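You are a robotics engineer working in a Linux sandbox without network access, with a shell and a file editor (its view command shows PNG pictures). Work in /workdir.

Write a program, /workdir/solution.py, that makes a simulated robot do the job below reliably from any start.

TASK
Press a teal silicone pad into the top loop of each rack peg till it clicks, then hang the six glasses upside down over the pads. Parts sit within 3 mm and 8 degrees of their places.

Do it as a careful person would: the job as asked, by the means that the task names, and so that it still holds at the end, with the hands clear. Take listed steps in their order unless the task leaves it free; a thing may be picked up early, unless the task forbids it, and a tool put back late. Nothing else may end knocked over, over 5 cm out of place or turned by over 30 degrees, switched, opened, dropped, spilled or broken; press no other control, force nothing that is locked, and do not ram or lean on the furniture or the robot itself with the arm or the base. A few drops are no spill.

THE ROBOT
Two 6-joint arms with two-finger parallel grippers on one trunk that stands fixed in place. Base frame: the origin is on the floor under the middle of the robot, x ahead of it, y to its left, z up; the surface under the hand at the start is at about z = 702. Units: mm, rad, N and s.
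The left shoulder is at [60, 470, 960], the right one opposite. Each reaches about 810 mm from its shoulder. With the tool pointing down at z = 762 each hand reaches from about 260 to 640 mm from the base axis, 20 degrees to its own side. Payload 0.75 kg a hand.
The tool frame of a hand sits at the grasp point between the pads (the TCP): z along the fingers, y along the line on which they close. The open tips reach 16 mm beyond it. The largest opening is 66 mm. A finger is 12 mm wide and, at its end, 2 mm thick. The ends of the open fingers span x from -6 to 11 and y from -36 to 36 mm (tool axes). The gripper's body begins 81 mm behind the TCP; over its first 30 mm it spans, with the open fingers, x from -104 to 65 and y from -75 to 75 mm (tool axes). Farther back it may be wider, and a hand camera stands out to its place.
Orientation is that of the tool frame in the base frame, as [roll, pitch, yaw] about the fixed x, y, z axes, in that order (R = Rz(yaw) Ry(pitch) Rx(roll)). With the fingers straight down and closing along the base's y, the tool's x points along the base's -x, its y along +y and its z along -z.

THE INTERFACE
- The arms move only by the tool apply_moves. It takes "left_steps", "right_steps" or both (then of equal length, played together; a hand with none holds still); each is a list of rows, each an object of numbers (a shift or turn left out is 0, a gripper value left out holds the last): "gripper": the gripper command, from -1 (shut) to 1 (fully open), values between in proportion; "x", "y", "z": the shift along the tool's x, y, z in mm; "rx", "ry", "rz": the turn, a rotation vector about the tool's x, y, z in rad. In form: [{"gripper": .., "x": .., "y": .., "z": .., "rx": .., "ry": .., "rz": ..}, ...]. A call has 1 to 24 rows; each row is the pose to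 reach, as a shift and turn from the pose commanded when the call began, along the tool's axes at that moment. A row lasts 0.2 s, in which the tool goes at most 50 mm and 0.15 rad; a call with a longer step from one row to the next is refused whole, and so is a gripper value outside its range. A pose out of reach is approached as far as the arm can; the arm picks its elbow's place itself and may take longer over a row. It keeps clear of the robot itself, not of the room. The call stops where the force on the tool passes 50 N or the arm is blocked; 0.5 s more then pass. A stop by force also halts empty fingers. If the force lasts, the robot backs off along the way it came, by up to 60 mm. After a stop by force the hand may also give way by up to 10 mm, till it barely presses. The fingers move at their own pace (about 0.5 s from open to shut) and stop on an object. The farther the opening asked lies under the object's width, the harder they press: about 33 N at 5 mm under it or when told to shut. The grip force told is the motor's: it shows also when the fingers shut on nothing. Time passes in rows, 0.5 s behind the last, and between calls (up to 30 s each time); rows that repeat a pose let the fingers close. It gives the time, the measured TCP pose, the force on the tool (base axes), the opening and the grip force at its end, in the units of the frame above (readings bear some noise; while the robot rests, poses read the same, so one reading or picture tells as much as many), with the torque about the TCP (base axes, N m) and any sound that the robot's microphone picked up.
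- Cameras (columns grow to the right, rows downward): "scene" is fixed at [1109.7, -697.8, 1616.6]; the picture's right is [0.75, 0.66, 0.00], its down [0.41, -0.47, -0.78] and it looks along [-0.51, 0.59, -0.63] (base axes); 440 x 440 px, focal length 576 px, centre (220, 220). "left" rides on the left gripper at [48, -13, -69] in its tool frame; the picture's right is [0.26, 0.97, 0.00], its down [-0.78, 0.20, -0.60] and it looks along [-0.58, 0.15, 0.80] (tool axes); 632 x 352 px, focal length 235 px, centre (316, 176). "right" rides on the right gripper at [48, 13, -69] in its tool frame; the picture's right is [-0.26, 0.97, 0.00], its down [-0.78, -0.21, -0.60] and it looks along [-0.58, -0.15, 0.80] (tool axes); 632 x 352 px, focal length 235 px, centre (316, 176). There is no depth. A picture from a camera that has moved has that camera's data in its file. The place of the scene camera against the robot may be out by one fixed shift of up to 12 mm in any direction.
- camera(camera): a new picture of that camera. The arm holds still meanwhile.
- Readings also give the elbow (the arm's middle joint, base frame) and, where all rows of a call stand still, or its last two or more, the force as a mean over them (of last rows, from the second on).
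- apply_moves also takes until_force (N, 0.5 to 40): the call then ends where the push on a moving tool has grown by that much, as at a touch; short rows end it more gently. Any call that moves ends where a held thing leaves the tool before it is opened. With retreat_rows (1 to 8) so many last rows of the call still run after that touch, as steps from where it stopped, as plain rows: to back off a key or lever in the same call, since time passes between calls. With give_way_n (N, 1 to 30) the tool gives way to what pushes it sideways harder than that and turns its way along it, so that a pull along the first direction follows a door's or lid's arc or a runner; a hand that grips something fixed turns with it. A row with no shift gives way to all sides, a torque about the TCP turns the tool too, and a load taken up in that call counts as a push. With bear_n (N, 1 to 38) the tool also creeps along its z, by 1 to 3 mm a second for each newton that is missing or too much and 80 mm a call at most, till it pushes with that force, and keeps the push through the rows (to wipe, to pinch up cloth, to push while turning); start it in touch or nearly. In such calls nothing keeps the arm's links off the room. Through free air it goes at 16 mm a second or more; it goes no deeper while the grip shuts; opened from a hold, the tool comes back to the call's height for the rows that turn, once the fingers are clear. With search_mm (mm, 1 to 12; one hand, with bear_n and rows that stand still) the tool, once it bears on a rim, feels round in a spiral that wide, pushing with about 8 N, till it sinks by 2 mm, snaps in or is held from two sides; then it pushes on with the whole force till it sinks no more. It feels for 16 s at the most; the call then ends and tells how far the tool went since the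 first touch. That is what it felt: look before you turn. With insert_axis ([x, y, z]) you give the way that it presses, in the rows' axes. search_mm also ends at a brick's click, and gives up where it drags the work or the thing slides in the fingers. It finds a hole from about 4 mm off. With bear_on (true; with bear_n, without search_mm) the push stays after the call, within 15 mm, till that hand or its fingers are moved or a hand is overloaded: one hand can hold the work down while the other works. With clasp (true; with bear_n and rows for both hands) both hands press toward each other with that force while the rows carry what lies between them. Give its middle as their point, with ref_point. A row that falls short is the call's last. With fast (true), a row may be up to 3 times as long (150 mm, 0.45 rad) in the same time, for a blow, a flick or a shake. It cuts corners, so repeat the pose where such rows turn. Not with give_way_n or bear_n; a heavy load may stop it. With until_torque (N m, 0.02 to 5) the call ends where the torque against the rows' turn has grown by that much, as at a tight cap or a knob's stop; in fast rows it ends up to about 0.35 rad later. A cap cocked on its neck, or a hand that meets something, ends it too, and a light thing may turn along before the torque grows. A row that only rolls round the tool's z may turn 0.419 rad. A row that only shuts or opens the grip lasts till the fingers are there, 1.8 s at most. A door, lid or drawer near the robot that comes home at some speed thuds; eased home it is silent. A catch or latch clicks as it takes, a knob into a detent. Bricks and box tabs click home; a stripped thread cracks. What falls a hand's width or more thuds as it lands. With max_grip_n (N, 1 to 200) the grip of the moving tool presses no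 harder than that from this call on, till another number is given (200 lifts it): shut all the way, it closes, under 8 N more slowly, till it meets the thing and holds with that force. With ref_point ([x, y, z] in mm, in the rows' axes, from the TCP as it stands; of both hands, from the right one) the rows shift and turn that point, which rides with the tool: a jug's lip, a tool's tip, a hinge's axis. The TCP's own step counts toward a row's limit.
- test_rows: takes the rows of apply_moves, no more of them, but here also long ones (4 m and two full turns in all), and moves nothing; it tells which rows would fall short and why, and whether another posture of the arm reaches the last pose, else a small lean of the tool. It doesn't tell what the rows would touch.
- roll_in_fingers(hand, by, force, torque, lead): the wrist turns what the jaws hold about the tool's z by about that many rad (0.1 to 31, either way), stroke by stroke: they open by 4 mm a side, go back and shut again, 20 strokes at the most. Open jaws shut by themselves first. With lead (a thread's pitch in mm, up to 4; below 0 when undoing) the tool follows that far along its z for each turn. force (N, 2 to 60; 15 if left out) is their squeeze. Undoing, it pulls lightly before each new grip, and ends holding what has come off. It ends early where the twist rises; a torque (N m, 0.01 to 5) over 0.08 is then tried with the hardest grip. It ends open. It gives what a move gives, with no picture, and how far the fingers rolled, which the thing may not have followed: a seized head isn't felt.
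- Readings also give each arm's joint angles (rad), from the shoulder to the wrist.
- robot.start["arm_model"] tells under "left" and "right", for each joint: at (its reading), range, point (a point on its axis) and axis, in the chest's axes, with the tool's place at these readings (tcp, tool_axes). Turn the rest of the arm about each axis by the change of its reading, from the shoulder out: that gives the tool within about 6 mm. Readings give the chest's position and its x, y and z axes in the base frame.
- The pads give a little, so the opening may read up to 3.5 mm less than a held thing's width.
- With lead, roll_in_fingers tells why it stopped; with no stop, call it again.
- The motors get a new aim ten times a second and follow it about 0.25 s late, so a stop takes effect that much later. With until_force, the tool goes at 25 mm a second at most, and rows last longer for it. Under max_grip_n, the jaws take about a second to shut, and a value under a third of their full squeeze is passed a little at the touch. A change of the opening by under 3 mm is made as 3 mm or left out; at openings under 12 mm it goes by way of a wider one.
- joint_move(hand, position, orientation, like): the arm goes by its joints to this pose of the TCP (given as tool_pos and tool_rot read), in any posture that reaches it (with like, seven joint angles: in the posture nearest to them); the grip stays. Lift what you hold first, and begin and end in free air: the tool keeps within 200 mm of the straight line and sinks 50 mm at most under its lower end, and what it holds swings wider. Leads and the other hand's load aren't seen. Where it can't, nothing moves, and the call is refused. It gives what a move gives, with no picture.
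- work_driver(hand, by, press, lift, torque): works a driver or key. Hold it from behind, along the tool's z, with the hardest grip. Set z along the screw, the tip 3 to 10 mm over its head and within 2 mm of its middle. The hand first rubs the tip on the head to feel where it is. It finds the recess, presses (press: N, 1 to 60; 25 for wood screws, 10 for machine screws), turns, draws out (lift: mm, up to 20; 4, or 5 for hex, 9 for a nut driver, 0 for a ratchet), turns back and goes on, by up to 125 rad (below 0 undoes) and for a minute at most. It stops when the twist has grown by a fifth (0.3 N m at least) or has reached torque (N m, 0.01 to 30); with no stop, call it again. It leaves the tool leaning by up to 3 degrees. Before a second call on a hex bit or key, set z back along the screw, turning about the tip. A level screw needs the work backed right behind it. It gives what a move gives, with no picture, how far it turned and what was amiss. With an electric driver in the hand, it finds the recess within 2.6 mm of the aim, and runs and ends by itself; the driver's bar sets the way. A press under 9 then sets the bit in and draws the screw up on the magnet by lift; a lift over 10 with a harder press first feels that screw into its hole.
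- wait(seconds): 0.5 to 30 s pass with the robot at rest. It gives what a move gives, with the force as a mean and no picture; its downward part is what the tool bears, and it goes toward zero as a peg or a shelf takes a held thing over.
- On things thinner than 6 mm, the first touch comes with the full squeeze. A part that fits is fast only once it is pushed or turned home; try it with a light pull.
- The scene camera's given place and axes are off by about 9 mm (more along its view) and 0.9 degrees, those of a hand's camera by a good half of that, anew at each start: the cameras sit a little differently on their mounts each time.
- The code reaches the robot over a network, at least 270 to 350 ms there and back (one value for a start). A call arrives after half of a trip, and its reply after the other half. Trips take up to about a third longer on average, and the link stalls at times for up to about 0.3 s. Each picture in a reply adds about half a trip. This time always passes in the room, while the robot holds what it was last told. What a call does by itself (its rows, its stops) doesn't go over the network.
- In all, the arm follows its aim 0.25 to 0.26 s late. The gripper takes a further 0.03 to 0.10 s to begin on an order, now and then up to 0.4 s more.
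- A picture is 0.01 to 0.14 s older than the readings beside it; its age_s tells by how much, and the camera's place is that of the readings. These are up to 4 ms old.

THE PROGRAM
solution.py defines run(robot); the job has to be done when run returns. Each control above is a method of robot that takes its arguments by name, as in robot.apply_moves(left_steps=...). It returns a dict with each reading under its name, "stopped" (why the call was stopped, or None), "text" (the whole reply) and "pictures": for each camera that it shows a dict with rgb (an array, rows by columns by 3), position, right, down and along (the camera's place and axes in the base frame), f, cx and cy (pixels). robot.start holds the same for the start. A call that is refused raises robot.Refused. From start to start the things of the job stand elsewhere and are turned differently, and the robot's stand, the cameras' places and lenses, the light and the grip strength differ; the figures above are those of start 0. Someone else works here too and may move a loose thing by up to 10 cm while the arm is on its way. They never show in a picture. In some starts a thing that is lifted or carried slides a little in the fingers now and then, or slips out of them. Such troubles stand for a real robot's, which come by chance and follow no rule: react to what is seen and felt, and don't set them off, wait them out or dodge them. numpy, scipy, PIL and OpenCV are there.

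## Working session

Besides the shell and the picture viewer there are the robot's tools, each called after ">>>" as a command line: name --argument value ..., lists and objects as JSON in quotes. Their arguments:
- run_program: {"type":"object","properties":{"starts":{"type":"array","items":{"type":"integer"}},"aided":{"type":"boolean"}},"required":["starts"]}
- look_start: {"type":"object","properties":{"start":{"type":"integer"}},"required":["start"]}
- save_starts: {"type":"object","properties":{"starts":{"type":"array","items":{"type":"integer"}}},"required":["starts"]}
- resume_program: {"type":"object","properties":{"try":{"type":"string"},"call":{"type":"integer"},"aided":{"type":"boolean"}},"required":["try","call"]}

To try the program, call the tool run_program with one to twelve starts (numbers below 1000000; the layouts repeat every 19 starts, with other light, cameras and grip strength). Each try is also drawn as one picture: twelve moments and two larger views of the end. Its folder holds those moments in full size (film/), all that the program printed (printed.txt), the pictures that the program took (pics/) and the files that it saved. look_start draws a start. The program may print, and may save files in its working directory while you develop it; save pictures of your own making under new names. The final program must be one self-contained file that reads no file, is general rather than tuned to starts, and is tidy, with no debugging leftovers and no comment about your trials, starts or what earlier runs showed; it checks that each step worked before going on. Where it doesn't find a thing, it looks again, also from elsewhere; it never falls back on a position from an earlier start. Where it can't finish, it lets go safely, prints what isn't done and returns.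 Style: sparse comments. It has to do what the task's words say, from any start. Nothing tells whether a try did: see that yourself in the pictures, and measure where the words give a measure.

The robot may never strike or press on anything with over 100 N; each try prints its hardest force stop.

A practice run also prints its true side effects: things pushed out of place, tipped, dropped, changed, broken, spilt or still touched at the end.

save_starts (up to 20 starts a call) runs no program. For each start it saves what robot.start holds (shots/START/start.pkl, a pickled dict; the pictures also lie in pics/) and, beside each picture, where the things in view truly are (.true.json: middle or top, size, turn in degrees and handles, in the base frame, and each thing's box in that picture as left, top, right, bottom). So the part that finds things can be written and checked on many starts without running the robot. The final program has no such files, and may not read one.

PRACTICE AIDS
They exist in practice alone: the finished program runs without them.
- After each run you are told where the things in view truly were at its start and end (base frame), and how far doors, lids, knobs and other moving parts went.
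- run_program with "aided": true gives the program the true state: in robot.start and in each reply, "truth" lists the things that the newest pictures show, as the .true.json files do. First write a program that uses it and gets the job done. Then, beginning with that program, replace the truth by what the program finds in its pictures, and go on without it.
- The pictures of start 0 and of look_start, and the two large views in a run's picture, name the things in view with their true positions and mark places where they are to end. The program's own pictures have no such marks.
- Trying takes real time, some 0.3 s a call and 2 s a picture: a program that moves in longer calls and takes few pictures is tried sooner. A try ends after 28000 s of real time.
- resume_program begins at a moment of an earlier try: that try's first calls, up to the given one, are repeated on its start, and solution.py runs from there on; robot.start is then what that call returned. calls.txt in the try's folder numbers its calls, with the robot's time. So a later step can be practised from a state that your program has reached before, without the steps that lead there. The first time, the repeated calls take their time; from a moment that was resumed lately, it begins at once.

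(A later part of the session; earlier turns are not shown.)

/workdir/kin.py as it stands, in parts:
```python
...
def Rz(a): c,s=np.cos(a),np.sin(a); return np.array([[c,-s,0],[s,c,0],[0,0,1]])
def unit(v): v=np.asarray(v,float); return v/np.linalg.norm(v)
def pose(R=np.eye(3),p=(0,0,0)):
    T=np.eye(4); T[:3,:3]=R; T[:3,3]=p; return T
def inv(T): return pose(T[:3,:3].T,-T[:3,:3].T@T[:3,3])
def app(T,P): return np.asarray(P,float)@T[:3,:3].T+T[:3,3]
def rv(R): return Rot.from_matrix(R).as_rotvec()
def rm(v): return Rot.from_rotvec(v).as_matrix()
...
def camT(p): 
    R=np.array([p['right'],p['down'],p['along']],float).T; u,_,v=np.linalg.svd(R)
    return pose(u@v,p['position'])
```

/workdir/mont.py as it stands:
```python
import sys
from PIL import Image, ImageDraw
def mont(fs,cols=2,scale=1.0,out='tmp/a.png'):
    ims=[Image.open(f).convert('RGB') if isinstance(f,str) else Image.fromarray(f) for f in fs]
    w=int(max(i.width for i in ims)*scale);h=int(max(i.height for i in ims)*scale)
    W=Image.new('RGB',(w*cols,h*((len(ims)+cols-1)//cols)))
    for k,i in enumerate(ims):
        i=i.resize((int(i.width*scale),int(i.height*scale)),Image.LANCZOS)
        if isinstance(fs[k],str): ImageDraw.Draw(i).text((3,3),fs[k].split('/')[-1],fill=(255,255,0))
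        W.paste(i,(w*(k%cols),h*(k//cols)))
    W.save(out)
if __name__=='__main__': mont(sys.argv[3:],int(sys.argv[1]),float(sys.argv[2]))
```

```bash
cd /workdir && cat > ba1.py <<'E'
from kin import *
import json,glob,cv2,pickle,sys
from scipy.optimize import least_squares
from scipy import ndimage as ndi
from PIL import Image
from mont import mont
np.set_printoptions(precision=2,suppress=True,linewidth=160)
P0=dict(P=96,W=15.5,fx=40,fz=33.7,kx=56.6,kz=166.5,a=10,sl=0,rx=28,rz=31,gx=83,gy=125,gr=30,gz=11,hy=128.5,hz=200,hb=60,ht=226,hy2=128.5,f=235.2,k1=0)
def model(p):
    L=[]
    def seg(a,b,n,r,tag): 
        a=np.array(a,float);b=np.array(b,float)
        for t in (np.arange(n)+.5)/n: L.append((*(a+(b-a)*t),*unit(b-a),r,tag))
    def arc(c,u,v,a0,a1,n,r,tag):
        for t in a0+(a1-a0)*(np.arange(n)+.5)/n: L.append((*(c+u*np.cos(t)+v*np.sin(t)),*unit(-u*np.sin(t)+v*np.cos(t)),r,tag))
    for s in (-1,1):
        d=np.array([s*np.cos(p['sl']/57.3),0,np.sin(p['sl']/57.3)]); Y=np.array([0,1.,0])
        for g in (-1,0,1):
            k=np.array([s*p['kx'],g*p['P'],p['kz']]); f=np.array([s*p['fx'],g*p['P'],p['fz']])
            for w in (-1,1):
                seg(f+Y*w*p['W'],k+Y*w*p['W'],10,1.2,0); seg(k+Y*w*p['W'],k+Y*w*p['W']+d*p['a'],2,1.2,1)
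                seg(f+Y*w*p['W'],f+Y*w*p['W']-[s*9,0,0],1,1.2,5)
            arc(k+d*p['a'],Y*p['W'],d*p['W'],0,np.pi,10,1.2,1)
        seg((s*p['rx'],-105,p['rz']),(s*p['rx'],105,p['rz']),16,1.6,2)
        seg((-45,s*p['gy'],p['gz']),(45,s*p['gy'],p['gz']),6,3,3)
        for g in (-1,1):
            arc(np.array([s*(p['gx']-p['gr']),g*(p['gy']-p['gr']),p['gz']]),np.array([s*p['gr'],0,0]),Y*g*p['gr'],0,np.pi/2,5,3,3)
        seg((0,s*p['hy'],30),(0,s*p['hy2'],185),10,3.7,4)
        seg((0,s*70,p['hz']),(0,s*115,p['hz']),4,3.7,4)
    for y in np.linspace(-50,50,9):
        u=np.pi/2*y/p['hb']; L.append((0,y,p['hz']+(p['ht']-p['hz'])*np.cos(u),*unit([0,1,-(p['ht']-p['hz'])*np.sin(u)*np.pi/2/p['hb']]),3.7,4))
    return np.array(L)
def gold(rgb):
    im=rgb.astype(np.float32); med=np.median(im[im.sum(2)>150],0); im=im*med.mean()/med
    return np.clip(((im[...,0]+im[...,1])/2-im[...,2]-.5*np.abs(im[...,0]*.85-im[...,1]))/(im.mean(2)+30),-.05,.5)
def proj(C,X,p):
    c=app(inv(C),X); z=np.maximum(c[:,2],1); n=c[:,:2]/z[:,None]; n=n*(1+p['k1']*.01*np.minimum((n**2).sum(1),4))[:,None]; return n*p['f']+[315.5,175.5],c[:,2]
def search(G,C,M,p,rng):
    uv,z=proj(C,M[:,:3],p); t=proj(C,M[:,:3]+M[:,3:6],p)[0]-uv; tn=np.linalg.norm(t,axis=1); t/=tn[:,None]+1e-9; n=t[:,::-1]*[1,-1]
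    ok=(z>30)&(uv[:,0]>3)&(uv[:,0]<628)&(uv[:,1]>3)&(uv[:,1]<348)&(tn*z/235>.25)
    w=np.clip(M[:,6]*235/np.maximum(z,30),.8,15); out=[]
    for i in np.where(ok)[0]:
        s=np.arange(-rng-3*w[i]-2,rng+3*w[i]+2.01,.5); a=np.arange(-2,3)*min(1,tn[i])
        q=uv[i]+s[:,None,None]*n[i]+a[None,:,None]*t[i]
        pr=ndi.map_coordinates(G,[q[...,1],q[...,0]],order=1,mode='nearest').mean(1)
        sg=2*np.hypot(w[i]*.9,.8); r=-ndi.gaussian_filter1d(pr,sg,order=2,mode='nearest')*sg*sg
        pk=[j for j in range(1,len(s)-1) if r[j]>=r[j-1] and r[j]>r[j+1] and r[j]>.025 and abs(s[j])<=rng]
        if not pk: continue
        j=max(pk,key=lambda j:r[j]*np.exp(-(s[j]/rng)**2)); d=s[j]+.25*(r[j-1]-r[j+1])/(r[j-1]-2*r[j]+r[j+1])
        out.append((i,*(uv[i]+d*n[i]),*n[i],1/np.hypot(1,w[i]*.4)))
    return np.array(out).reshape(-1,6)
def rs(C,M,p,m): return ((proj(C,M[m[:,0].astype(int),:3],p)[0]-m[:,1:3])*m[:,3:5]).sum(1)*m[:,5]
def coarse(G,C,M,p):
    B=ndi.gaussian_filter(np.clip(G-.03,0,.2),2)-ndi.gaussian_filter(np.clip(G-.03,0,.2),8); best=(-1,)
    for a in np.arange(-6,6.1,.75):
      for b in np.arange(-6,6.1,.75):
        for c in np.arange(-6,6.1,1.5):
            K=C@pose(rm(np.radians([a,b,c]))); uv,z=proj(K,M[:,:3],p); u=np.round(uv).astype(int); ok=(z>30)&(u[:,0]>=0)&(u[:,0]<632)&(u[:,1]>=0)&(u[:,1]<352)
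            s=B[u[ok,1],u[ok,0]].sum()
            if s>best[0]: best=(s,K)
    return best[1]
def draw(rgb,C,M,p,k=2):
    im=cv2.resize(rgb,None,fx=k,fy=k,interpolation=cv2.INTER_CUBIC); uv,z=proj(C,M[:,:3],p)
    for u in uv[z>20]: cv2.circle(im,tuple(np.round(((u+.5)*k-.5)*16).astype(int).clip(-99999,99999).tolist()),20,(255,0,0),-1,cv2.LINE_AA,4)
    return im
if __name__=='__main__':
    RK=pose(Rz(np.radians(5)),(574,17,701.4))
    fs=[f'runs/004_start0/pics/{k}' for k in '000_right 002_right 005_right 007_right 022_right 025_right 027_right 032_right 035_right 037_left 040_left 042_left 056_left 092_left 097_left'.split()]+[f'runs/003_start0/pics/{k}_right' for k in ['003','006','008','010']]
    p=dict(P0); M=model(p); V=[]
    for f in fs:
        rgb=np.array(Image.open(f+'.png').convert('RGB')); G=gold(rgb); C0=inv(RK)@camT(json.load(open(f+'.json'))); C=coarse(G,C0,M,p)
        for rng in (10,7,4,3):
            m=search(G,C,M,p,rng); s=least_squares(lambda d:np.r_[rs(C@pose(rm(d[:3]),d[3:]),M,p,m),d[:3]*10,d[3:]/10],np.zeros(6),loss='cauchy',f_scale=rng/4); C=C@pose(rm(s.x[:3]),s.x[3:])
        V.append([f,rgb,G,C0,C]); print(f,len(m),np.median(np.abs(s.fun)))
    keys=[k for k in p if k not in ('hy','ht')]
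    for it,rng in enumerate((6,4,3,2.5)):
        M=model(p); ms=[search(v[2],v[4],M,p,rng) for v in V]; n=len(keys)
        cache={}
        def res(x):
            q=dict(p); q.update(zip(keys,x[:n])); kk=x[:n].tobytes()
            if kk not in cache: cache[kk]=model(q)
            M=cache[kk]
            return np.concatenate([rs(v[4]@pose(rm(x[n+6*i:n+6*i+3]/100),x[n+6*i+3:n+6*i+6]),M,q,ms[i]) for i,v in enumerate(V)]+[x[n:]*.02])
        s=least_squares(res,np.r_[[p[k] for k in keys],np.zeros(6*len(V))],loss='cauchy',f_scale=rng/5,max_nfev=15)
        p.update(zip(keys,s.x[:n]))
        for i,v in enumerate(V): v[4]=v[4]@pose(rm(s.x[n+6*i:n+6*i+3]/100),s.x[n+6*i+3:n+6*i+6])
        print({k:round(float(v),2) for k,v in p.items()},np.median(np.abs(s.fun)))
    M=model(p)
    for v,m in zip(V,ms): print(v[0],len(m),np.median(np.abs(rs(v[4],M,p,m))).round(2),rv(v[4][:3,:3]@v[3][:3,:3].T)*57.3,v[4][:3,3]-v[3][:3,3])
    pickle.dump((p,[(v[0],v[4]) for v in V]),open('tmp/ba1.pkl','wb'))
    mont([draw(V[i][1],V[i][4],M,p) for i in (2,4,5,12,13,17)],2,.75)
E
time python3 ba1.py
```

```text
runs/004_start0/pics/000_right 175 0.5656023223385642
runs/004_start0/pics/002_right 208 0.5397191769281466
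runs/004_start0/pics/005_right 104 0.3308130508331804
runs/004_start0/pics/007_right 161 0.4013021592729875
runs/004_start0/pics/022_right 92 0.8062741050666979
runs/004_start0/pics/025_right 211 0.4930598752263347
runs/004_start0/pics/027_right 103 0.5841502761730991
runs/004_start0/pics/032_right 101 0.6450211555397489
runs/004_start0/pics/035_right 205 0.5075990411926405
runs/004_start0/pics/037_left 222 0.6037802180630911
runs/004_start0/pics/040_left 98 0.5359563812682049
runs/004_start0/pics/042_left 157 0.51946179956221
runs/004_start0/pics/056_left 209 0.6952307157736416
runs/004_start0/pics/092_left 204 0.4866240393515052
runs/004_start0/pics/097_left 205 0.5003149210279828
runs/003_start0/pics/003_right 221 0.5610521543071378
runs/003_start0/pics/006_right 191 0.5097551585913525
runs/003_start0/pics/008_right 186 0.57880038157373
runs/003_start0/pics/010_right 185 0.6312629353966711
{'P': 99.6, 'W': 15.84, 'fx': 40.84, 'fz': 22.96, 'kx': 59.08, 'kz': 163.84, 'a': 8.47, 'sl': -2.48, 'rx': 27.43, 'rz': 19.17, 'gx': 87.79, 'gy': 128.31, 'gr': 32.5, 'gz': -2.44, 'hy': 128.5, 'hz': 197.88, 'hb': 61.83, 'ht': 226.0, 'hy2': 140.39, 'f': 234.18, 'k1': 0.06} 0.4982624521719634
{'P': 101.03, 'W': 16.07, 'fx': 41.58, 'fz': 20.08, 'kx': 59.78, 'kz': 163.12, 'a': 8.68, 'sl': -2.65, 'rx': 27.63, 'rz': 15.92, 'gx': 89.66, 'gy': 129.26, 'gr': 32.89, 'gz': -7.01, 'hy': 128.5, 'hz': 197.61, 'hb': 61.87, 'ht': 226.0, 'hy2': 144.63, 'f': 233.84, 'k1': 0.09} 0.419553239435936
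{'P': 101.43, 'W': 16.14, 'fx': 41.91, 'fz': 19.35, 'kx': 59.97, 'kz': 163.17, 'a': 8.78, 'sl': -2.91, 'rx': 27.65, 'rz': 14.92, 'gx': 89.95, 'gy': 129.55, 'gr': 32.83, 'gz': -8.32, 'hy': 128.5, 'hz': 197.74, 'hb': 62.14, 'ht': 226.0, 'hy2': 146.22, 'f': 233.8, 'k1': 0.19} 0.38325473284650435
{'P': 101.51, 'W': 16.17, 'fx': 42.06, 'fz': 19.46, 'kx': 59.95, 'kz': 163.49, 'a': 8.87, 'sl': -2.99, 'rx': 27.58, 'rz': 14.95, 'gx': 90.2, 'gy': 129.61, 'gr': 33.05, 'gz': -8.36, 'hy': 128.5, 'hz': 198.05, 'hb': 62.71, 'ht': 226.0, 'hy2': 146.28, 'f': 233.55, 'k1': 0.21} 0.35575781772806636
runs/004_start0/pics/000_right 176 0.47 [0.57 0.5  0.24] [-23.24  -0.12   3.76]
runs/004_start0/pics/002_right 202 0.43 [ 0.73 -0.44  0.18] [-5.97 -1.47  2.54]
runs/004_start0/pics/005_right 101 0.27 [ 0.86  0.46 -0.07] [-3.67 -2.55  4.68]
runs/004_start0/pics/007_right 155 0.33 [ 0.71 -0.17  0.05] [1.52 8.48 5.73]
runs/004_start0/pics/022_right 87 0.6 [4.09 0.94 2.23] [-10.61  -7.36  -3.48]
runs/004_start0/pics/025_right 213 0.37 [-0.44  0.72 -0.79] [-11.53   2.39 -11.47]
runs/004_start0/pics/027_right 92 0.44 [-0.02  0.12 -2.28] [-10.7  -12.03  -5.04]
runs/004_start0/pics/032_right 110 0.53 [ 1.04 -0.69 -0.86] [-18.62  18.46   3.29]
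runs/004_start0/pics/035_right 188 0.34 [ 0.67 -0.    0.21] [-19.42 -12.84   0.11]
runs/004_start0/pics/037_left 223 0.33 [-1.23  1.72  3.81] [-10.75  21.98  17.64]
runs/004_start0/pics/040_left 100 0.38 [-2.36  2.35  3.38] [-5.38 17.44 20.62]
runs/004_start0/pics/042_left 157 0.33 [-2.57  2.23  2.83] [ 2.09 17.56 18.87]
runs/004_start0/pics/056_left 203 0.38 [-3.29  2.68  1.95] [-10.    21.53  12.5 ]
runs/004_start0/pics/092_left 207 0.33 [-3.3   2.86  1.63] [-18.54  14.34   5.64]
runs/004_start0/pics/097_left 203 0.31 [-3.44  2.88  1.53] [-18.58  16.39   5.96]
runs/003_start0/pics/003_right 213 0.41 [ 0.52 -0.23 -0.39] [-9.54 -4.66  2.07]
runs/003_start0/pics/006_right 200 0.37 [ 0.64 -0.01 -0.08] [-5.02 -3.17 -2.63]
runs/003_start0/pics/008_right 189 0.39 [ 0.7   0.27 -0.13] [-6.92  0.83 -6.42]
runs/003_start0/pics/010_right 181 0.39 [ 0.88  0.2  -0.17] [-15.98  -8.92  -7.23]
real	0m22.686s
user	0m27.426s
sys	0m0.298s
```

View /workdir/tmp/a.png

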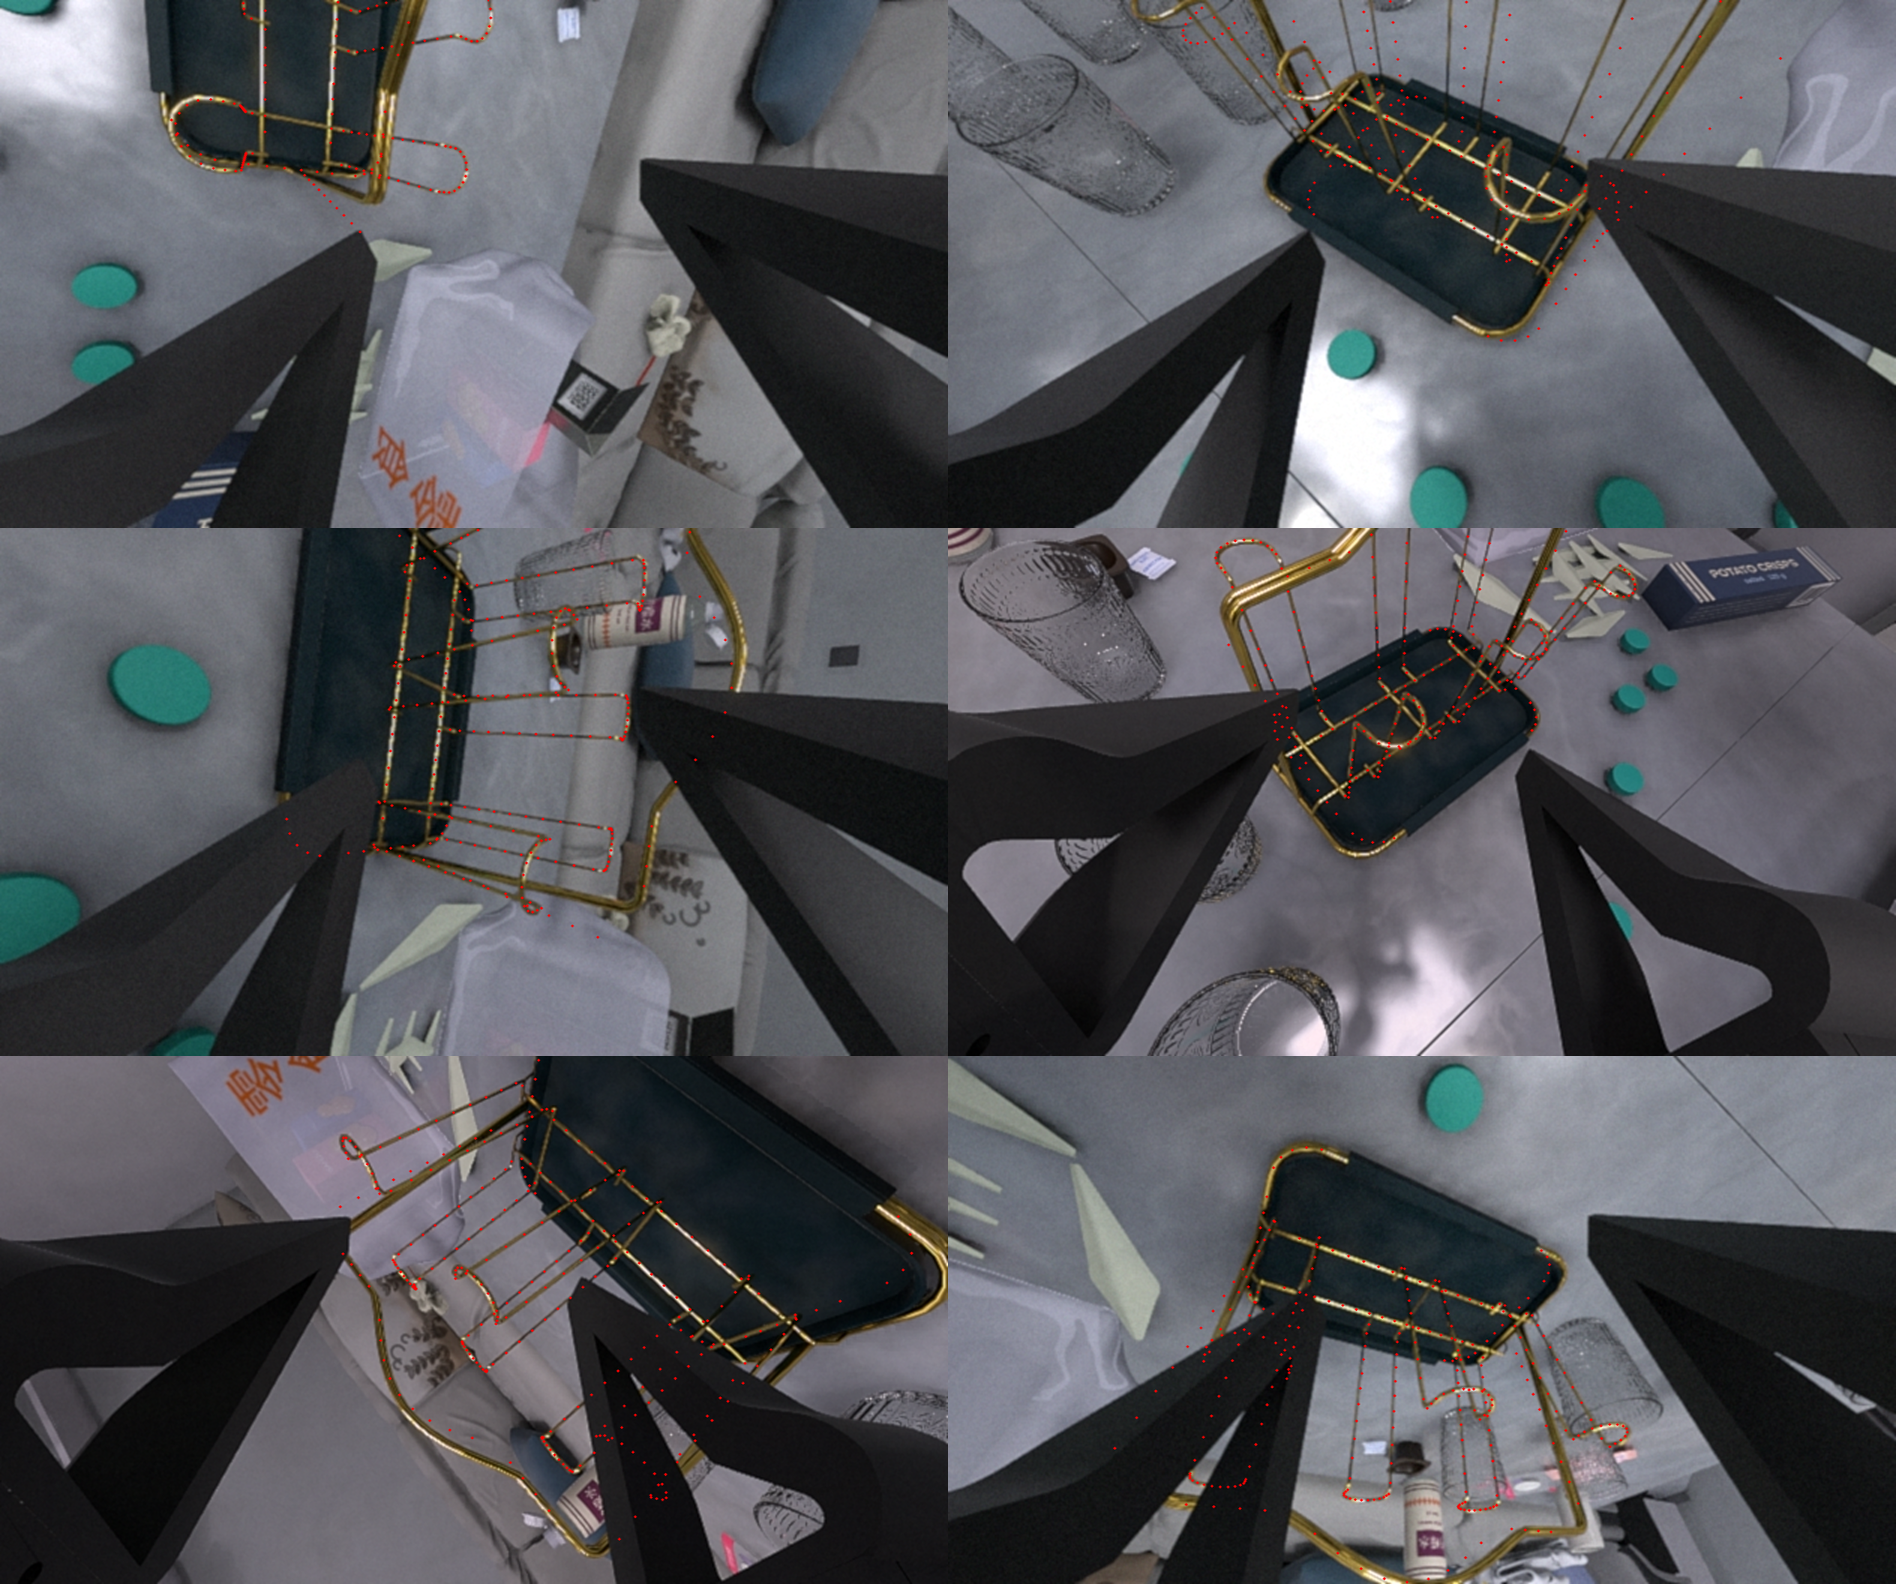

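```bash
cd /workdir && sed -i "s/s\*p\['hy2'\]/s*p['hy']/; s/not in ('hy','ht')/not in ('hy','ht','hy2','f','k1')/; s/^P0=.*/P0=dict(P=97,W=15.4,fx=40,fz=34,kx=57.2,kz=171,a=8.5,sl=-3,rx=26.3,rz=30,gx=84,gy=123.5,gr=31,gz=9,hy=128.5,hz=203,hb=60,ht=226.5,hy2=128.5,f=235.2,k1=0)/; s/enumerate((6,4,3,2.5))/enumerate((8,8,6,4,3,2.5))/" ba1.py && sed -i "s/022_right //" ba1.py && sed -i "s/(2,4,5,12,13,17)/(2,4,5,11,12,16)/" ba1.py && python3 ba1.py | tail -24
```

```text
{'P': 100.44, 'W': 15.96, 'fx': 41.01, 'fz': 21.6, 'kx': 59.58, 'kz': 164.1, 'a': 8.67, 'sl': -2.16, 'rx': 27.38, 'rz': 18.16, 'gx': 88.7, 'gy': 128.94, 'gr': 32.15, 'gz': -4.48, 'hy': 128.5, 'hz': 198.68, 'hb': 63.07, 'ht': 226.5, 'hy2': 128.5, 'f': 235.2, 'k1': 0.0} 0.4978819601533504
{'P': 102.31, 'W': 16.26, 'fx': 41.66, 'fz': 17.06, 'kx': 60.67, 'kz': 162.26, 'a': 8.84, 'sl': -2.07, 'rx': 27.93, 'rz': 13.61, 'gx': 91.04, 'gy': 131.49, 'gr': 33.61, 'gz': -9.6, 'hy': 128.5, 'hz': 197.6, 'hb': 64.73, 'ht': 226.5, 'hy2': 128.5, 'f': 235.2, 'k1': 0.0} 0.5122059729554655
{'P': 102.88, 'W': 16.38, 'fx': 42.03, 'fz': 16.0, 'kx': 61.07, 'kz': 161.99, 'a': 8.8, 'sl': -2.46, 'rx': 28.03, 'rz': 12.2, 'gx': 91.51, 'gy': 131.96, 'gr': 34.31, 'gz': -11.22, 'hy': 128.5, 'hz': 197.43, 'hb': 63.62, 'ht': 226.5, 'hy2': 128.5, 'f': 235.2, 'k1': 0.0} 0.4608541672751504
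{'P': 103.0, 'W': 16.41, 'fx': 42.34, 'fz': 16.32, 'kx': 61.06, 'kz': 162.49, 'a': 8.88, 'sl': -2.75, 'rx': 28.05, 'rz': 12.22, 'gx': 91.43, 'gy': 131.68, 'gr': 34.25, 'gz': -11.16, 'hy': 128.5, 'hz': 197.78, 'hb': 63.0, 'ht': 226.5, 'hy2': 128.5, 'f': 235.2, 'k1': 0.0} 0.41044594394435896
{'P': 103.02, 'W': 16.42, 'fx': 42.41, 'fz': 16.65, 'kx': 61.06, 'kz': 162.88, 'a': 8.93, 'sl': -2.86, 'rx': 28.02, 'rz': 12.39, 'gx': 91.29, 'gy': 131.52, 'gr': 34.18, 'gz': -10.94, 'hy': 128.5, 'hz': 198.1, 'hb': 63.17, 'ht': 226.5, 'hy2': 128.5, 'f': 235.2, 'k1': 0.0} 0.3772451376972279
{'P': 103.05, 'W': 16.43, 'fx': 42.42, 'fz': 16.73, 'kx': 61.05, 'kz': 163.09, 'a': 8.96, 'sl': -3.05, 'rx': 28.02, 'rz': 12.4, 'gx': 91.44, 'gy': 131.44, 'gr': 34.58, 'gz': -10.89, 'hy': 128.5, 'hz': 198.21, 'hb': 63.29, 'ht': 226.5, 'hy2': 128.5, 'f': 235.2, 'k1': 0.0} 0.3609194825963842
runs/004_start0/pics/000_right 183 0.42 [ 0.62 -0.04 -0.1 ] [-29.89   1.46   4.73]
runs/004_start0/pics/002_right 206 0.44 [ 0.71 -0.42  0.19] [-9.95 -4.02  6.61]
runs/004_start0/pics/005_right 107 0.28 [ 0.92  0.34 -0.  ] [-6.09 -3.95  8.21]
runs/004_start0/pics/007_right 157 0.37 [ 0.67 -0.09  0.06] [ 2.09  7.13 10.98]
runs/004_start0/pics/025_right 217 0.39 [-0.43  0.65 -0.77] [-16.25   1.35 -10.48]
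runs/004_start0/pics/027_right 170 0.44 [ 0.43  0.24 -0.57] [-11.08   9.03  -5.48]
runs/004_start0/pics/032_right 108 0.46 [ 1.13 -0.86 -0.93] [-21.53  17.95   5.96]
runs/004_start0/pics/035_right 195 0.34 [ 0.75 -0.04  0.3 ] [-26.7  -18.81   4.  ]
runs/004_start0/pics/037_left 223 0.31 [-1.16  1.76  3.81] [-14.44  25.12  22.26]
runs/004_start0/pics/040_left 96 0.42 [-2.32  2.49  3.34] [-6.33 18.69 25.21]
runs/004_start0/pics/042_left 155 0.3 [-2.52  2.44  2.74] [ 3.78 19.27 24.36]
runs/004_start0/pics/056_left 205 0.37 [-3.3   2.51  2.  ] [-13.26  24.72  15.52]
runs/004_start0/pics/092_left 216 0.34 [-3.29  2.83  1.65] [-23.57  15.44   6.12]
runs/004_start0/pics/097_left 212 0.37 [-3.42  2.84  1.57] [-23.98  17.73   6.65]
runs/003_start0/pics/003_right 217 0.38 [ 0.54 -0.22 -0.31] [-15.02  -8.81   4.12]
runs/003_start0/pics/006_right 201 0.4 [ 0.64 -0.02 -0.14] [-10.01  -6.12  -0.72]
runs/003_start0/pics/008_right 189 0.33 [ 0.73  0.14 -0.11] [-11.06  -1.25  -4.95]
runs/003_start0/pics/010_right 187 0.4 [ 0.95  0.05 -0.1 ] [-21.08 -12.53  -5.92]
```

View /workdir/tmp/a.png

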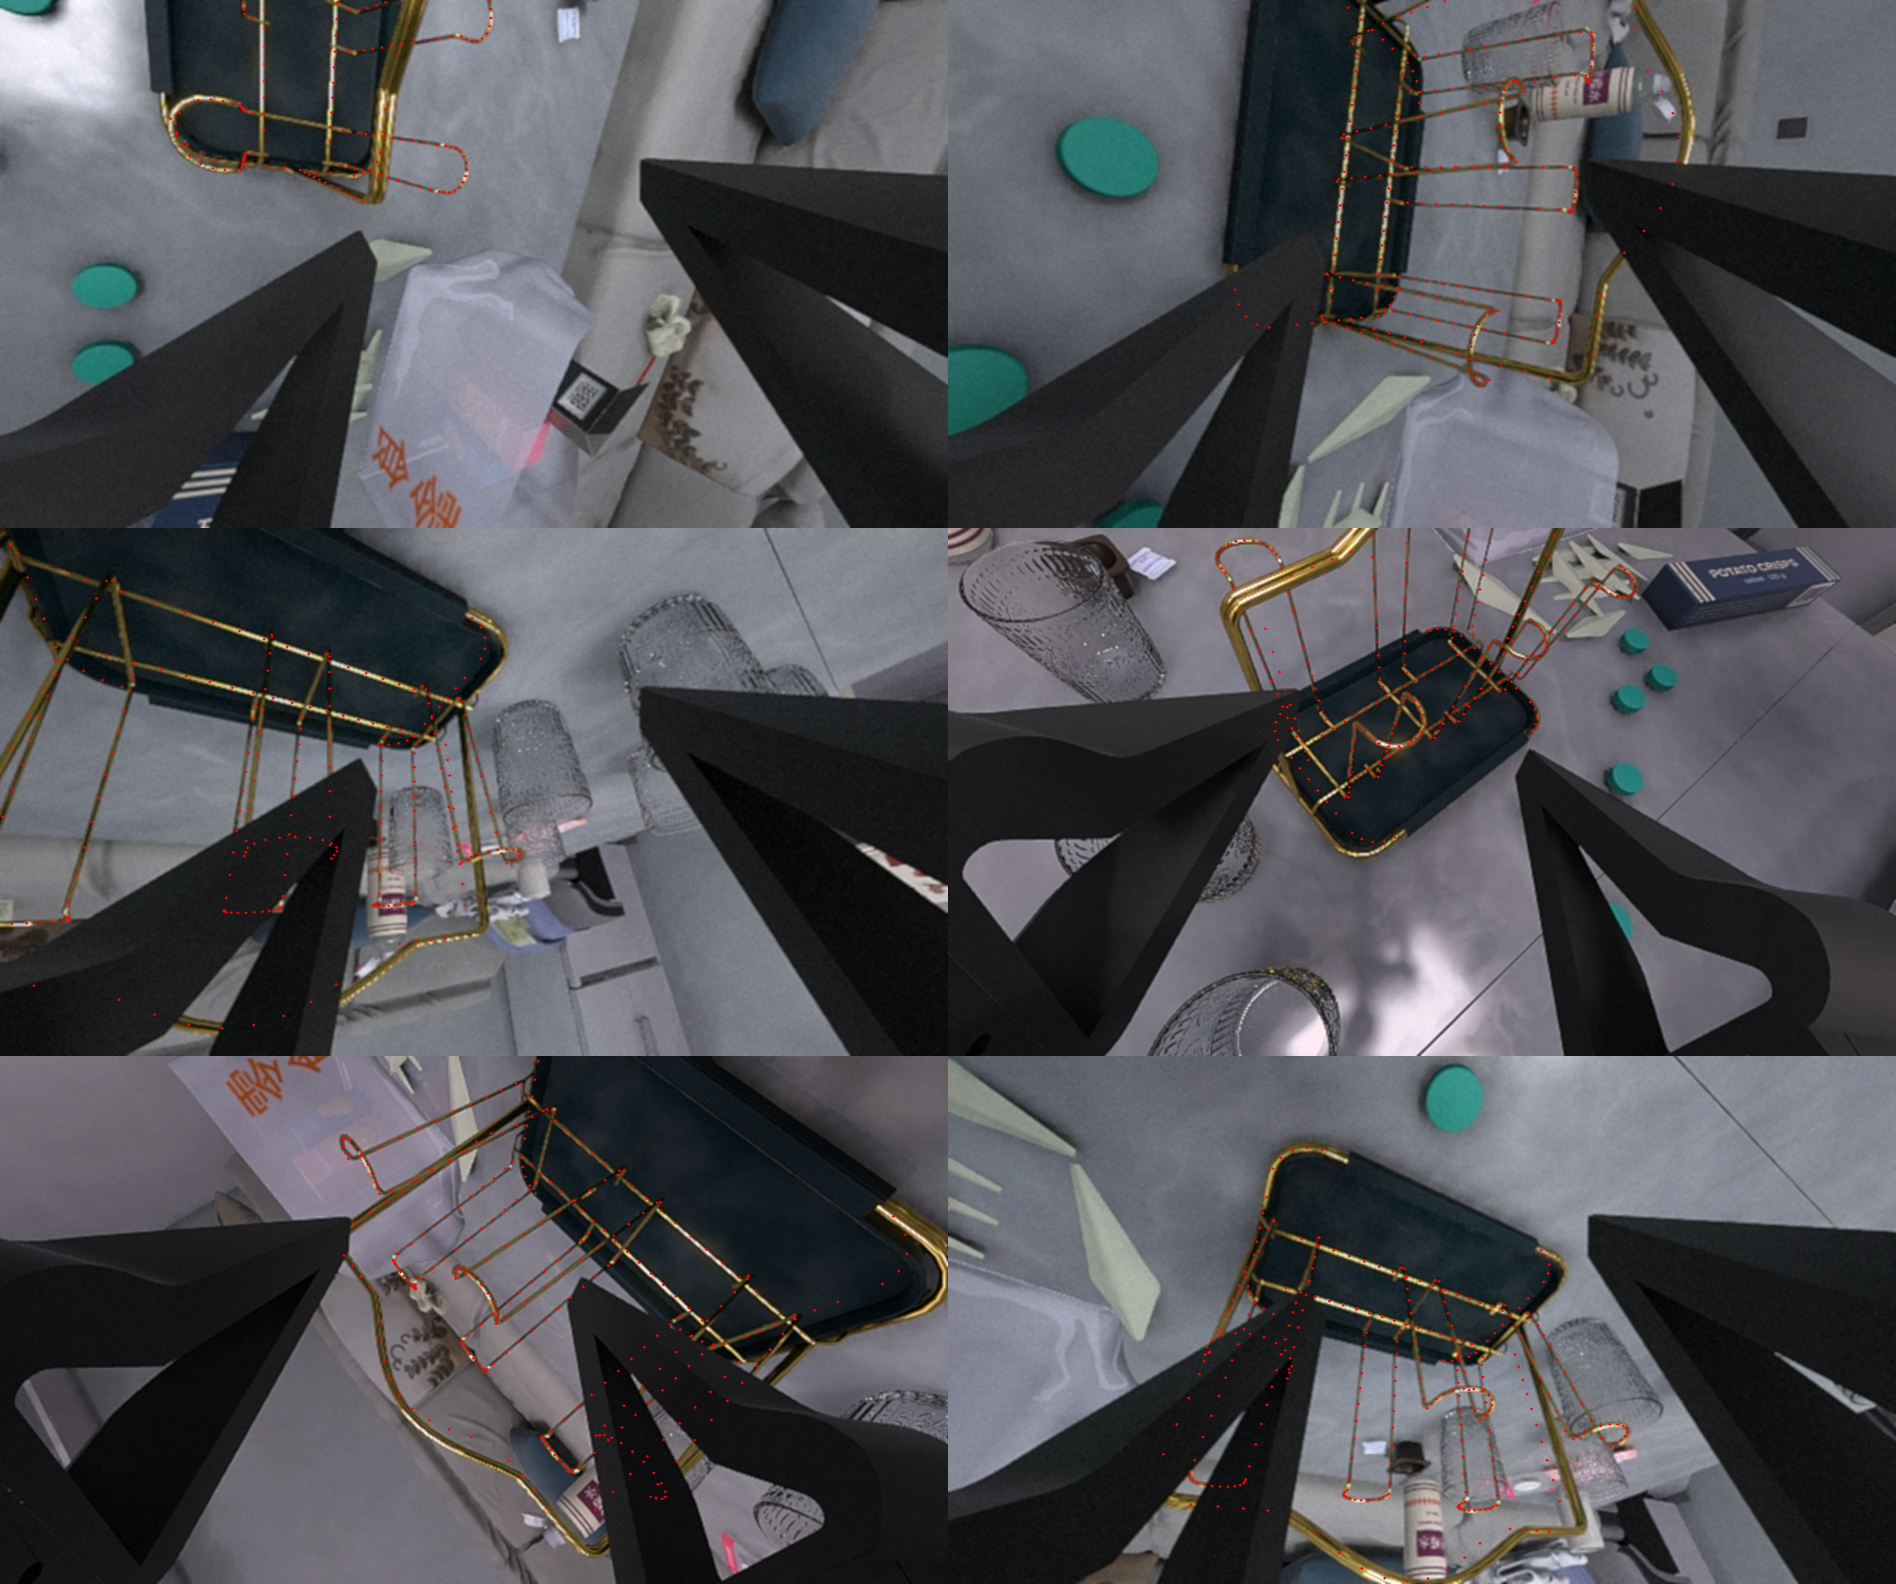

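```bash
cd /workdir && cat > ba2.py <<'E'
from ba1 import *
import ba1
p,VV=pickle.load(open('tmp/ba1.pkl','rb'))
k=0.92
P0=dict(W=15.1,fx=39,fz=29,a=8.2,sl=-3,rx=25.8,rz=25,gx=83,gyA=121,gyB=121,gr=31,gz=4,hb=58,ht=222,hc=0,hx=0,f=235.2,k1=0,hA0=-120,hA1=-120,hB0=125,hB1=135,hzA=196,hzB=196,xA0=0,xB0=0)
for s in (-1,1):
    for g in (-1,0,1): P0.update({f'kx{s}{g}':56.2,f'ky{s}{g}':g*94.8,f'kz{s}{g}':164,f'fy{s}{g}':g*94.8})
def model(p):
    L=[]
    def seg(a,b,n,r,tag): 
        a=np.array(a,float);b=np.array(b,float)
        for t in (np.arange(n)+.5)/n: L.append((*(a+(b-a)*t),*unit(b-a),r,tag))
    def arc(c,u,v,a0,a1,n,r,tag):
        for t in a0+(a1-a0)*(np.arange(n)+.5)/n: L.append((*(c+u*np.cos(t)+v*np.sin(t)),*unit(-u*np.sin(t)+v*np.cos(t)),r,tag))
    for s in (-1,1):
        d=np.array([s*np.cos(p['sl']/57.3),0,np.sin(p['sl']/57.3)]); Y=np.array([0,1.,0]); S='A' if s<0 else 'B'
        for g in (-1,0,1):
            k=np.array([s*p[f'kx{s}{g}'],p[f'ky{s}{g}'],p[f'kz{s}{g}']]); f=np.array([s*p['fx'],p[f'fy{s}{g}'],p['fz']])
            for w in (-1,1):
                seg(f+Y*w*p['W'],k+Y*w*p['W'],10,1.2,0); seg(k+Y*w*p['W'],k+Y*w*p['W']+d*p['a'],2,1.2,1)
                seg(f+Y*w*p['W'],f+Y*w*p['W']-[s*9,0,0],1,1.2,5)
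            arc(k+d*p['a'],Y*p['W'],d*p['W'],0,np.pi,10,1.2,1)
        seg((s*p['rx'],-100,p['rz']),(s*p['rx'],100,p['rz']),16,1.6,2)
        seg((-45,s*p['gy'+S],p['gz']),(45,s*p['gy'+S],p['gz']),6,3,3)
        for g in (-1,1):
            arc(np.array([g*(p['gx']-p['gr']),s*(p['gy'+S]-p['gr']),p['gz']]),np.array([g*p['gr'],0,0]),Y*s*p['gr'],0,np.pi/2,5,3,3)
        seg((p['x'+S+'0'],p['h'+S+'0'],30),(p['hx'],p['h'+S+'1'],185),10,3.7,4)
        seg((p['hx'],s*70,p['hz'+S]),(p['hx'],s*110,p['hz'+S]),4,3.7,4)
    hz=(p['hzA']+p['hzB'])/2
    for y in np.linspace(-45,45,9):
        u=np.pi/2*y/p['hb']; L.append((p['hx'],y+p['hc'],hz+(p['ht']-hz)*np.cos(u),*unit([0,1,-(p['ht']-hz)*np.sin(u)*np.pi/2/p['hb']]),3.7,4))
    return np.array(L)
if __name__=='__main__':
    RK=pose(Rz(np.radians(5)),(574,17,701.4))
    pads=app(inv(RK),[[433,-37,711],[472,-287,711],[320,-17,711],[406,-137,711],[473,-222,711],[531,-302,711]])
    p=dict(P0); V=[]
    for f,C in VV:
        rgb=np.array(Image.open(f+'.png').convert('RGB')); G=gold(rgb); C0=inv(RK)@camT(json.load(open(f+'.json')))
        C=C.copy(); C[:3,3]=C[:3,3]*k+[0,0,14]
        im=rgb.astype(float); t=(im[...,1]>1.6*im[...,0])&(im[...,1]>50)&(im[...,1]>im[...,2]*.95); n,lab,st,ce=cv2.connectedComponentsWithStats(t.astype(np.uint8))
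        uv,z=proj(C,pads,p); po=[]
        for j in range(1,n):
            x,y,w,h,a=st[j]
            if a>80 and x>1 and y>1 and x+w<631 and y+h<351 and a>.7*w*h:
                d=np.linalg.norm(uv-ce[j],axis=1); i=d.argmin()
                if d[i]<14: po.append((i,*ce[j]))
        V.append([f,rgb,G,C0,C,np.array(po).reshape(-1,3)])
    keys=[k for k in p if k not in ('f','k1')]
    for it,rng in enumerate((8,8,6,4,3,2.5)):
        M=model(p); ms=[search(v[2],v[4],M,p,rng) for v in V]; n=len(keys)
        cache={}
        def res(x):
            q=dict(p); q.update(zip(keys,x[:n])); kk=x[:n].tobytes()
            if kk not in cache: cache[kk]=model(q)
            M=cache[kk]; o=[x[n:]*.02]
            for i,v in enumerate(V):
                C=v[4]@pose(rm(x[n+6*i:n+6*i+3]/100),x[n+6*i+3:n+6*i+6]); o.append(rs(C,M,q,ms[i])); o.append((proj(C,pads[v[5][:,0].astype(int)],q)[0]-v[5][:,1:]).ravel()*.7)
            return np.concatenate(o)
        s=least_squares(res,np.r_[[p[k] for k in keys],np.zeros(6*len(V))],loss='cauchy',f_scale=rng/5,max_nfev=25)
        p.update(zip(keys,s.x[:n]))
        for i,v in enumerate(V): v[4]=v[4]@pose(rm(s.x[n+6*i:n+6*i+3]/100),s.x[n+6*i+3:n+6*i+6])
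    print({k:round(float(v),2) for k,v in p.items()},np.median(np.abs(s.fun)))
    M=model(p)
    for v,m in zip(V,ms): print(v[0][-9:],len(m),np.median(np.abs(rs(v[4],M,p,m))).round(2),rv(v[4][:3,:3]@v[3][:3,:3].T)*57.3,v[4][:3,3]-v[3][:3,3],(proj(v[4],pads[v[5][:,0].astype(int)],p)[0]-v[5][:,1:]).ravel().round(1))
    pickle.dump((p,[(v[0],v[4]) for v in V]),open('tmp/ba2.pkl','wb'))
    mont([draw(V[i][1],V[i][4],M,p) for i in (2,4,5,11,12,16)],2,.75)
E
python3 ba2.py
```

```text
{'W': 14.79, 'fx': 39.34, 'fz': 37.12, 'a': 8.16, 'sl': -2.43, 'rx': 25.71, 'rz': 31.84, 'gx': 83.15, 'gyA': 128.51, 'gyB': 125.77, 'gr': 31.33, 'gz': 11.19, 'hb': 67.21, 'ht': 227.21, 'hc': -2.32, 'hx': -6.4, 'f': 235.2, 'k1': 0.0, 'hA0': -128.97, 'hA1': -124.16, 'hB0': 125.4, 'hB1': 118.52, 'hzA': 199.89, 'hzB': 200.75, 'xA0': -1.74, 'xB0': -2.76, 'kx-1-1': 59.78, 'ky-1-1': -103.54, 'kz-1-1': 166.57, 'fy-1-1': -102.87, 'kx-10': 60.14, 'ky-10': -11.6, 'kz-10': 167.21, 'fy-10': -10.82, 'kx-11': 60.4, 'ky-11': 82.31, 'kz-11': 167.74, 'fy-11': 83.29, 'kx1-1': 50.03, 'ky1-1': -103.51, 'kz1-1': 169.27, 'fy1-1': -102.25, 'kx10': 49.58, 'ky10': -11.38, 'kz10': 170.22, 'fy10': -10.7, 'kx11': 49.42, 'ky11': 82.63, 'kz11': 170.62, 'fy11': 83.08} 0.24044809979888368
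000_right 182 0.36 [ 1.12 -1.27  0.21] [ -7.28  -9.05 -18.77] [ 0.1 -2.1 -0.2  0.2  0.3 -0.3  0.4  0.2]
002_right 231 0.24 [ 1.   -1.2   0.21] [ -0.06  -3.42 -12.47] []
005_right 111 0.2 [ 1.19 -1.8   0.07] [ -9.94  -6.45 -13.67] [3.8 0.  4.  0.7]
007_right 158 0.23 [ 0.9  -2.21  0.07] [-14.17   3.94  -9.15] [-0.6 -0.5]
025_right 227 0.23 [-0.04 -0.62 -0.5 ] [  1.29  -4.26 -15.88] []
027_right 185 0.18 [ 0.93 -1.08 -0.11] [ 6.45 -1.48 -9.78] []
032_right 122 0.22 [ 1.01 -1.93 -0.33] [-12.33   5.88 -11.03] [-0.8 -0.8 -1.1  0.6 -0.1 -0.5]
035_right 216 0.29 [ 1.13 -1.3   0.25] [  1.43  -2.54 -18.99] [-0.3 -0.3 -0.2 -0.1 -0.2 -0.  -1.1 -0.4 -0.3 -0.1]
/037_left 239 0.23 [-0.86  0.06  4.04] [-11.13  -4.25   1.79] []
/040_left 111 0.25 [-1.98  0.54  3.34] [-12.78  -4.73   4.26] []
/042_left 162 0.32 [-2.24  0.2   3.01] [-15.84  -3.5    5.43] [-0.3 -0.8  0.3  0. ]
/056_left 218 0.25 [-3.11  0.92  2.17] [-8.39 -4.17  3.37] [-1.  -0.5 -0.5 -0.3 -1.  -0.2 -0.4 -0.4]
/092_left 221 0.19 [-2.99  1.51  2.07] [-6.   -2.81  2.73] []
/097_left 231 0.21 [-3.04  1.53  2.07] [-5.95 -2.85  2.4 ] []
003_right 244 0.28 [ 0.82 -1.42 -0.29] [  5.    -0.8  -10.31] []
006_right 227 0.3 [ 0.9  -1.38 -0.09] [  4.97  -2.31 -10.59] []
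008_right 215 0.28 [ 1.15 -1.15  0.15] [  2.94  -4.07 -13.34] [0.  1.4]
010_right 203 0.31 [ 1.11 -1.2  -0.02] [  1.22  -3.68 -16.29] [ 0.2 -0.1 -0.1  0.  -0.3  0.3  0.   0.3 -0.5 -0.  -0.6 -0. ]
```

```bash
cd /workdir && python3 - <<'E'
s=open('ba2.py').read()
import re
s=s.replace("p[f'kx{s}{g}'],p[f'ky{s}{g}'],p[f'kz{s}{g}']","p['kx'],p['y0']+g*p['P'],p['kz']").replace("p[f'fy{s}{g}']","p['y0']+g*p['P']")
s=s.replace("p['gy'+S]","p['gy']").replace("(p['x'+S+'0'],p['h'+S+'0'],30),(p['hx'],p['h'+S+'1'],185)","(0,s*p['h0'],30),(0,s*p['h1'],185)").replace("p['hx']","0").replace("p['hz'+S]","p['hz']").replace("(p['hzA']+p['hzB'])/2","p['hz']").replace("y+p['hc']","y")
s=s.replace("seg((0,s*70,p['hz']),(0,s*110,p['hz']),4,3.7,4)","seg((0,s*70,p['hz']),(0,s*110,p['hz2']),4,3.7,4)")
s=s.replace("hz+(p['ht']-hz)*np.cos(u),","p['b%d'%round(abs(y)/11.25)],")
a=s.index('P0=dict'); b=s.index('def model')
s=s[:a]+"P0=dict(W=14.8,fx=39.3,fz=37,a=8.2,sl=-2.4,rx=25.7,rz=31.8,gx=83,gy=127,gr=31,gz=11,hb=60,ht=227,f=235.2,k1=0,h0=127,h1=121.3,hz=200,hz2=200,kx=55,kz=168.6,y0=-9.5,P=93,b0=227,b1=226,b2=222,b3=217,b4=210)\n"+s[b:]
s=s.replace("tmp/ba1.pkl","tmp/ba2.pkl").replace("C[:3,3]=C[:3,3]*k+[0,0,14]","C=pose(rm(np.radians([-.3,1.4,0])),[1.3,1.4,0])@C").replace("open('tmp/ba2.pkl','wb')","open('tmp/ba3.pkl','wb')").replace("not in ('f','k1')","not in ('f','k1','hb','ht')").replace("(8,8,6,4,3,2.5)","(6,4,3,2.5,2)")
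open('ba3.py','w').write(s)
E
python3 ba3.py
```

```text
{'W': 14.87, 'fx': 37.94, 'fz': 32.17, 'a': 8.06, 'sl': -2.85, 'rx': 25.32, 'rz': 29.12, 'gx': 82.0, 'gy': 127.6, 'gr': 29.91, 'gz': 6.73, 'hb': 60.0, 'ht': 227.0, 'f': 235.2, 'k1': 0.0, 'h0': 128.21, 'h1': 122.28, 'hz': 197.52, 'hz2': 195.91, 'kx': 55.35, 'kz': 164.94, 'y0': -8.33, 'P': 93.31, 'b0': 224.23, 'b1': 223.07, 'b2': 220.28, 'b3': 215.85, 'b4': 210.53} 0.29097408607509584
000_right 181 0.38 [0.57 0.16 0.04] [  0.15  -3.66 -13.43] [-1.5 -0.4 -0.5  0.7 -0.6  0.5  0.6  0.5]
002_right 224 0.31 [ 0.6  -0.14  0.1 ] [  7.59   0.11 -11.03] []
005_right 103 0.22 [ 0.86  0.29 -0.02] [  1.73  -3.08 -11.34] [ 6.3 -0.5  6.6 -0.9]
007_right 159 0.24 [ 0.64 -0.55  0.04] [ -2.09   7.05 -11.25] [ 0.4 -0. ]
025_right 220 0.33 [-0.43  0.56 -0.81] [  5.    -0.62 -14.44] [4.4 3.4]
027_right 179 0.36 [ 0.38  0.15 -0.61] [10.48  3.22 -8.3 ] []
032_right 110 0.34 [ 0.62 -0.05 -0.19] [ -0.8    9.72 -10.53] [0.2 0.1 0.  0.6 0.4 0.2]
035_right 208 0.29 [ 0.8  -0.06  0.16] [  7.39  -0.48 -12.52] [-0.1 -0.2 -0.6 -0.3 -0.2  0.1 -0.9 -0.  -0.6 -0.1]
/037_left 228 0.27 [-0.88  1.73  3.9 ] [ 0.02 -0.64  2.99] []
/040_left 107 0.33 [-2.16  2.38  3.3 ] [-0.26 -1.15  3.48] []
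/042_left 154 0.28 [-2.46  2.4   2.76] [-0.25 -0.03  0.89] [-0.7 -1.9 -1.1 -1.1]
/056_left 216 0.33 [-3.2   2.42  2.05] [ 0.02 -0.49  3.3 ] [-0.2 -1.6 -0.1 -1.  -0.3 -1.  -0.  -1. ]
/092_left 218 0.28 [-3.36  2.76  1.65] [-1.16  2.18  3.41] []
/097_left 226 0.28 [-3.42  2.77  1.61] [-0.63  2.41  3.15] []
003_right 231 0.35 [ 0.52 -0.22 -0.4 ] [10.55  1.67 -7.01] []
006_right 227 0.34 [ 0.6  -0.11 -0.28] [ 9.87  0.24 -8.48] []
008_right 207 0.3 [ 0.72  0.12 -0.16] [  8.06  -0.22 -11.81] [-1.7  0.1]
010_right 195 0.33 [ 0.81 -0.11 -0.12] [  5.3   -1.76 -13.19] [ 0.2  0.  -1.8 -0.7 -1.   0.  -0.3  0.4 -0.8  0.4 -1.1 -0. ]
```

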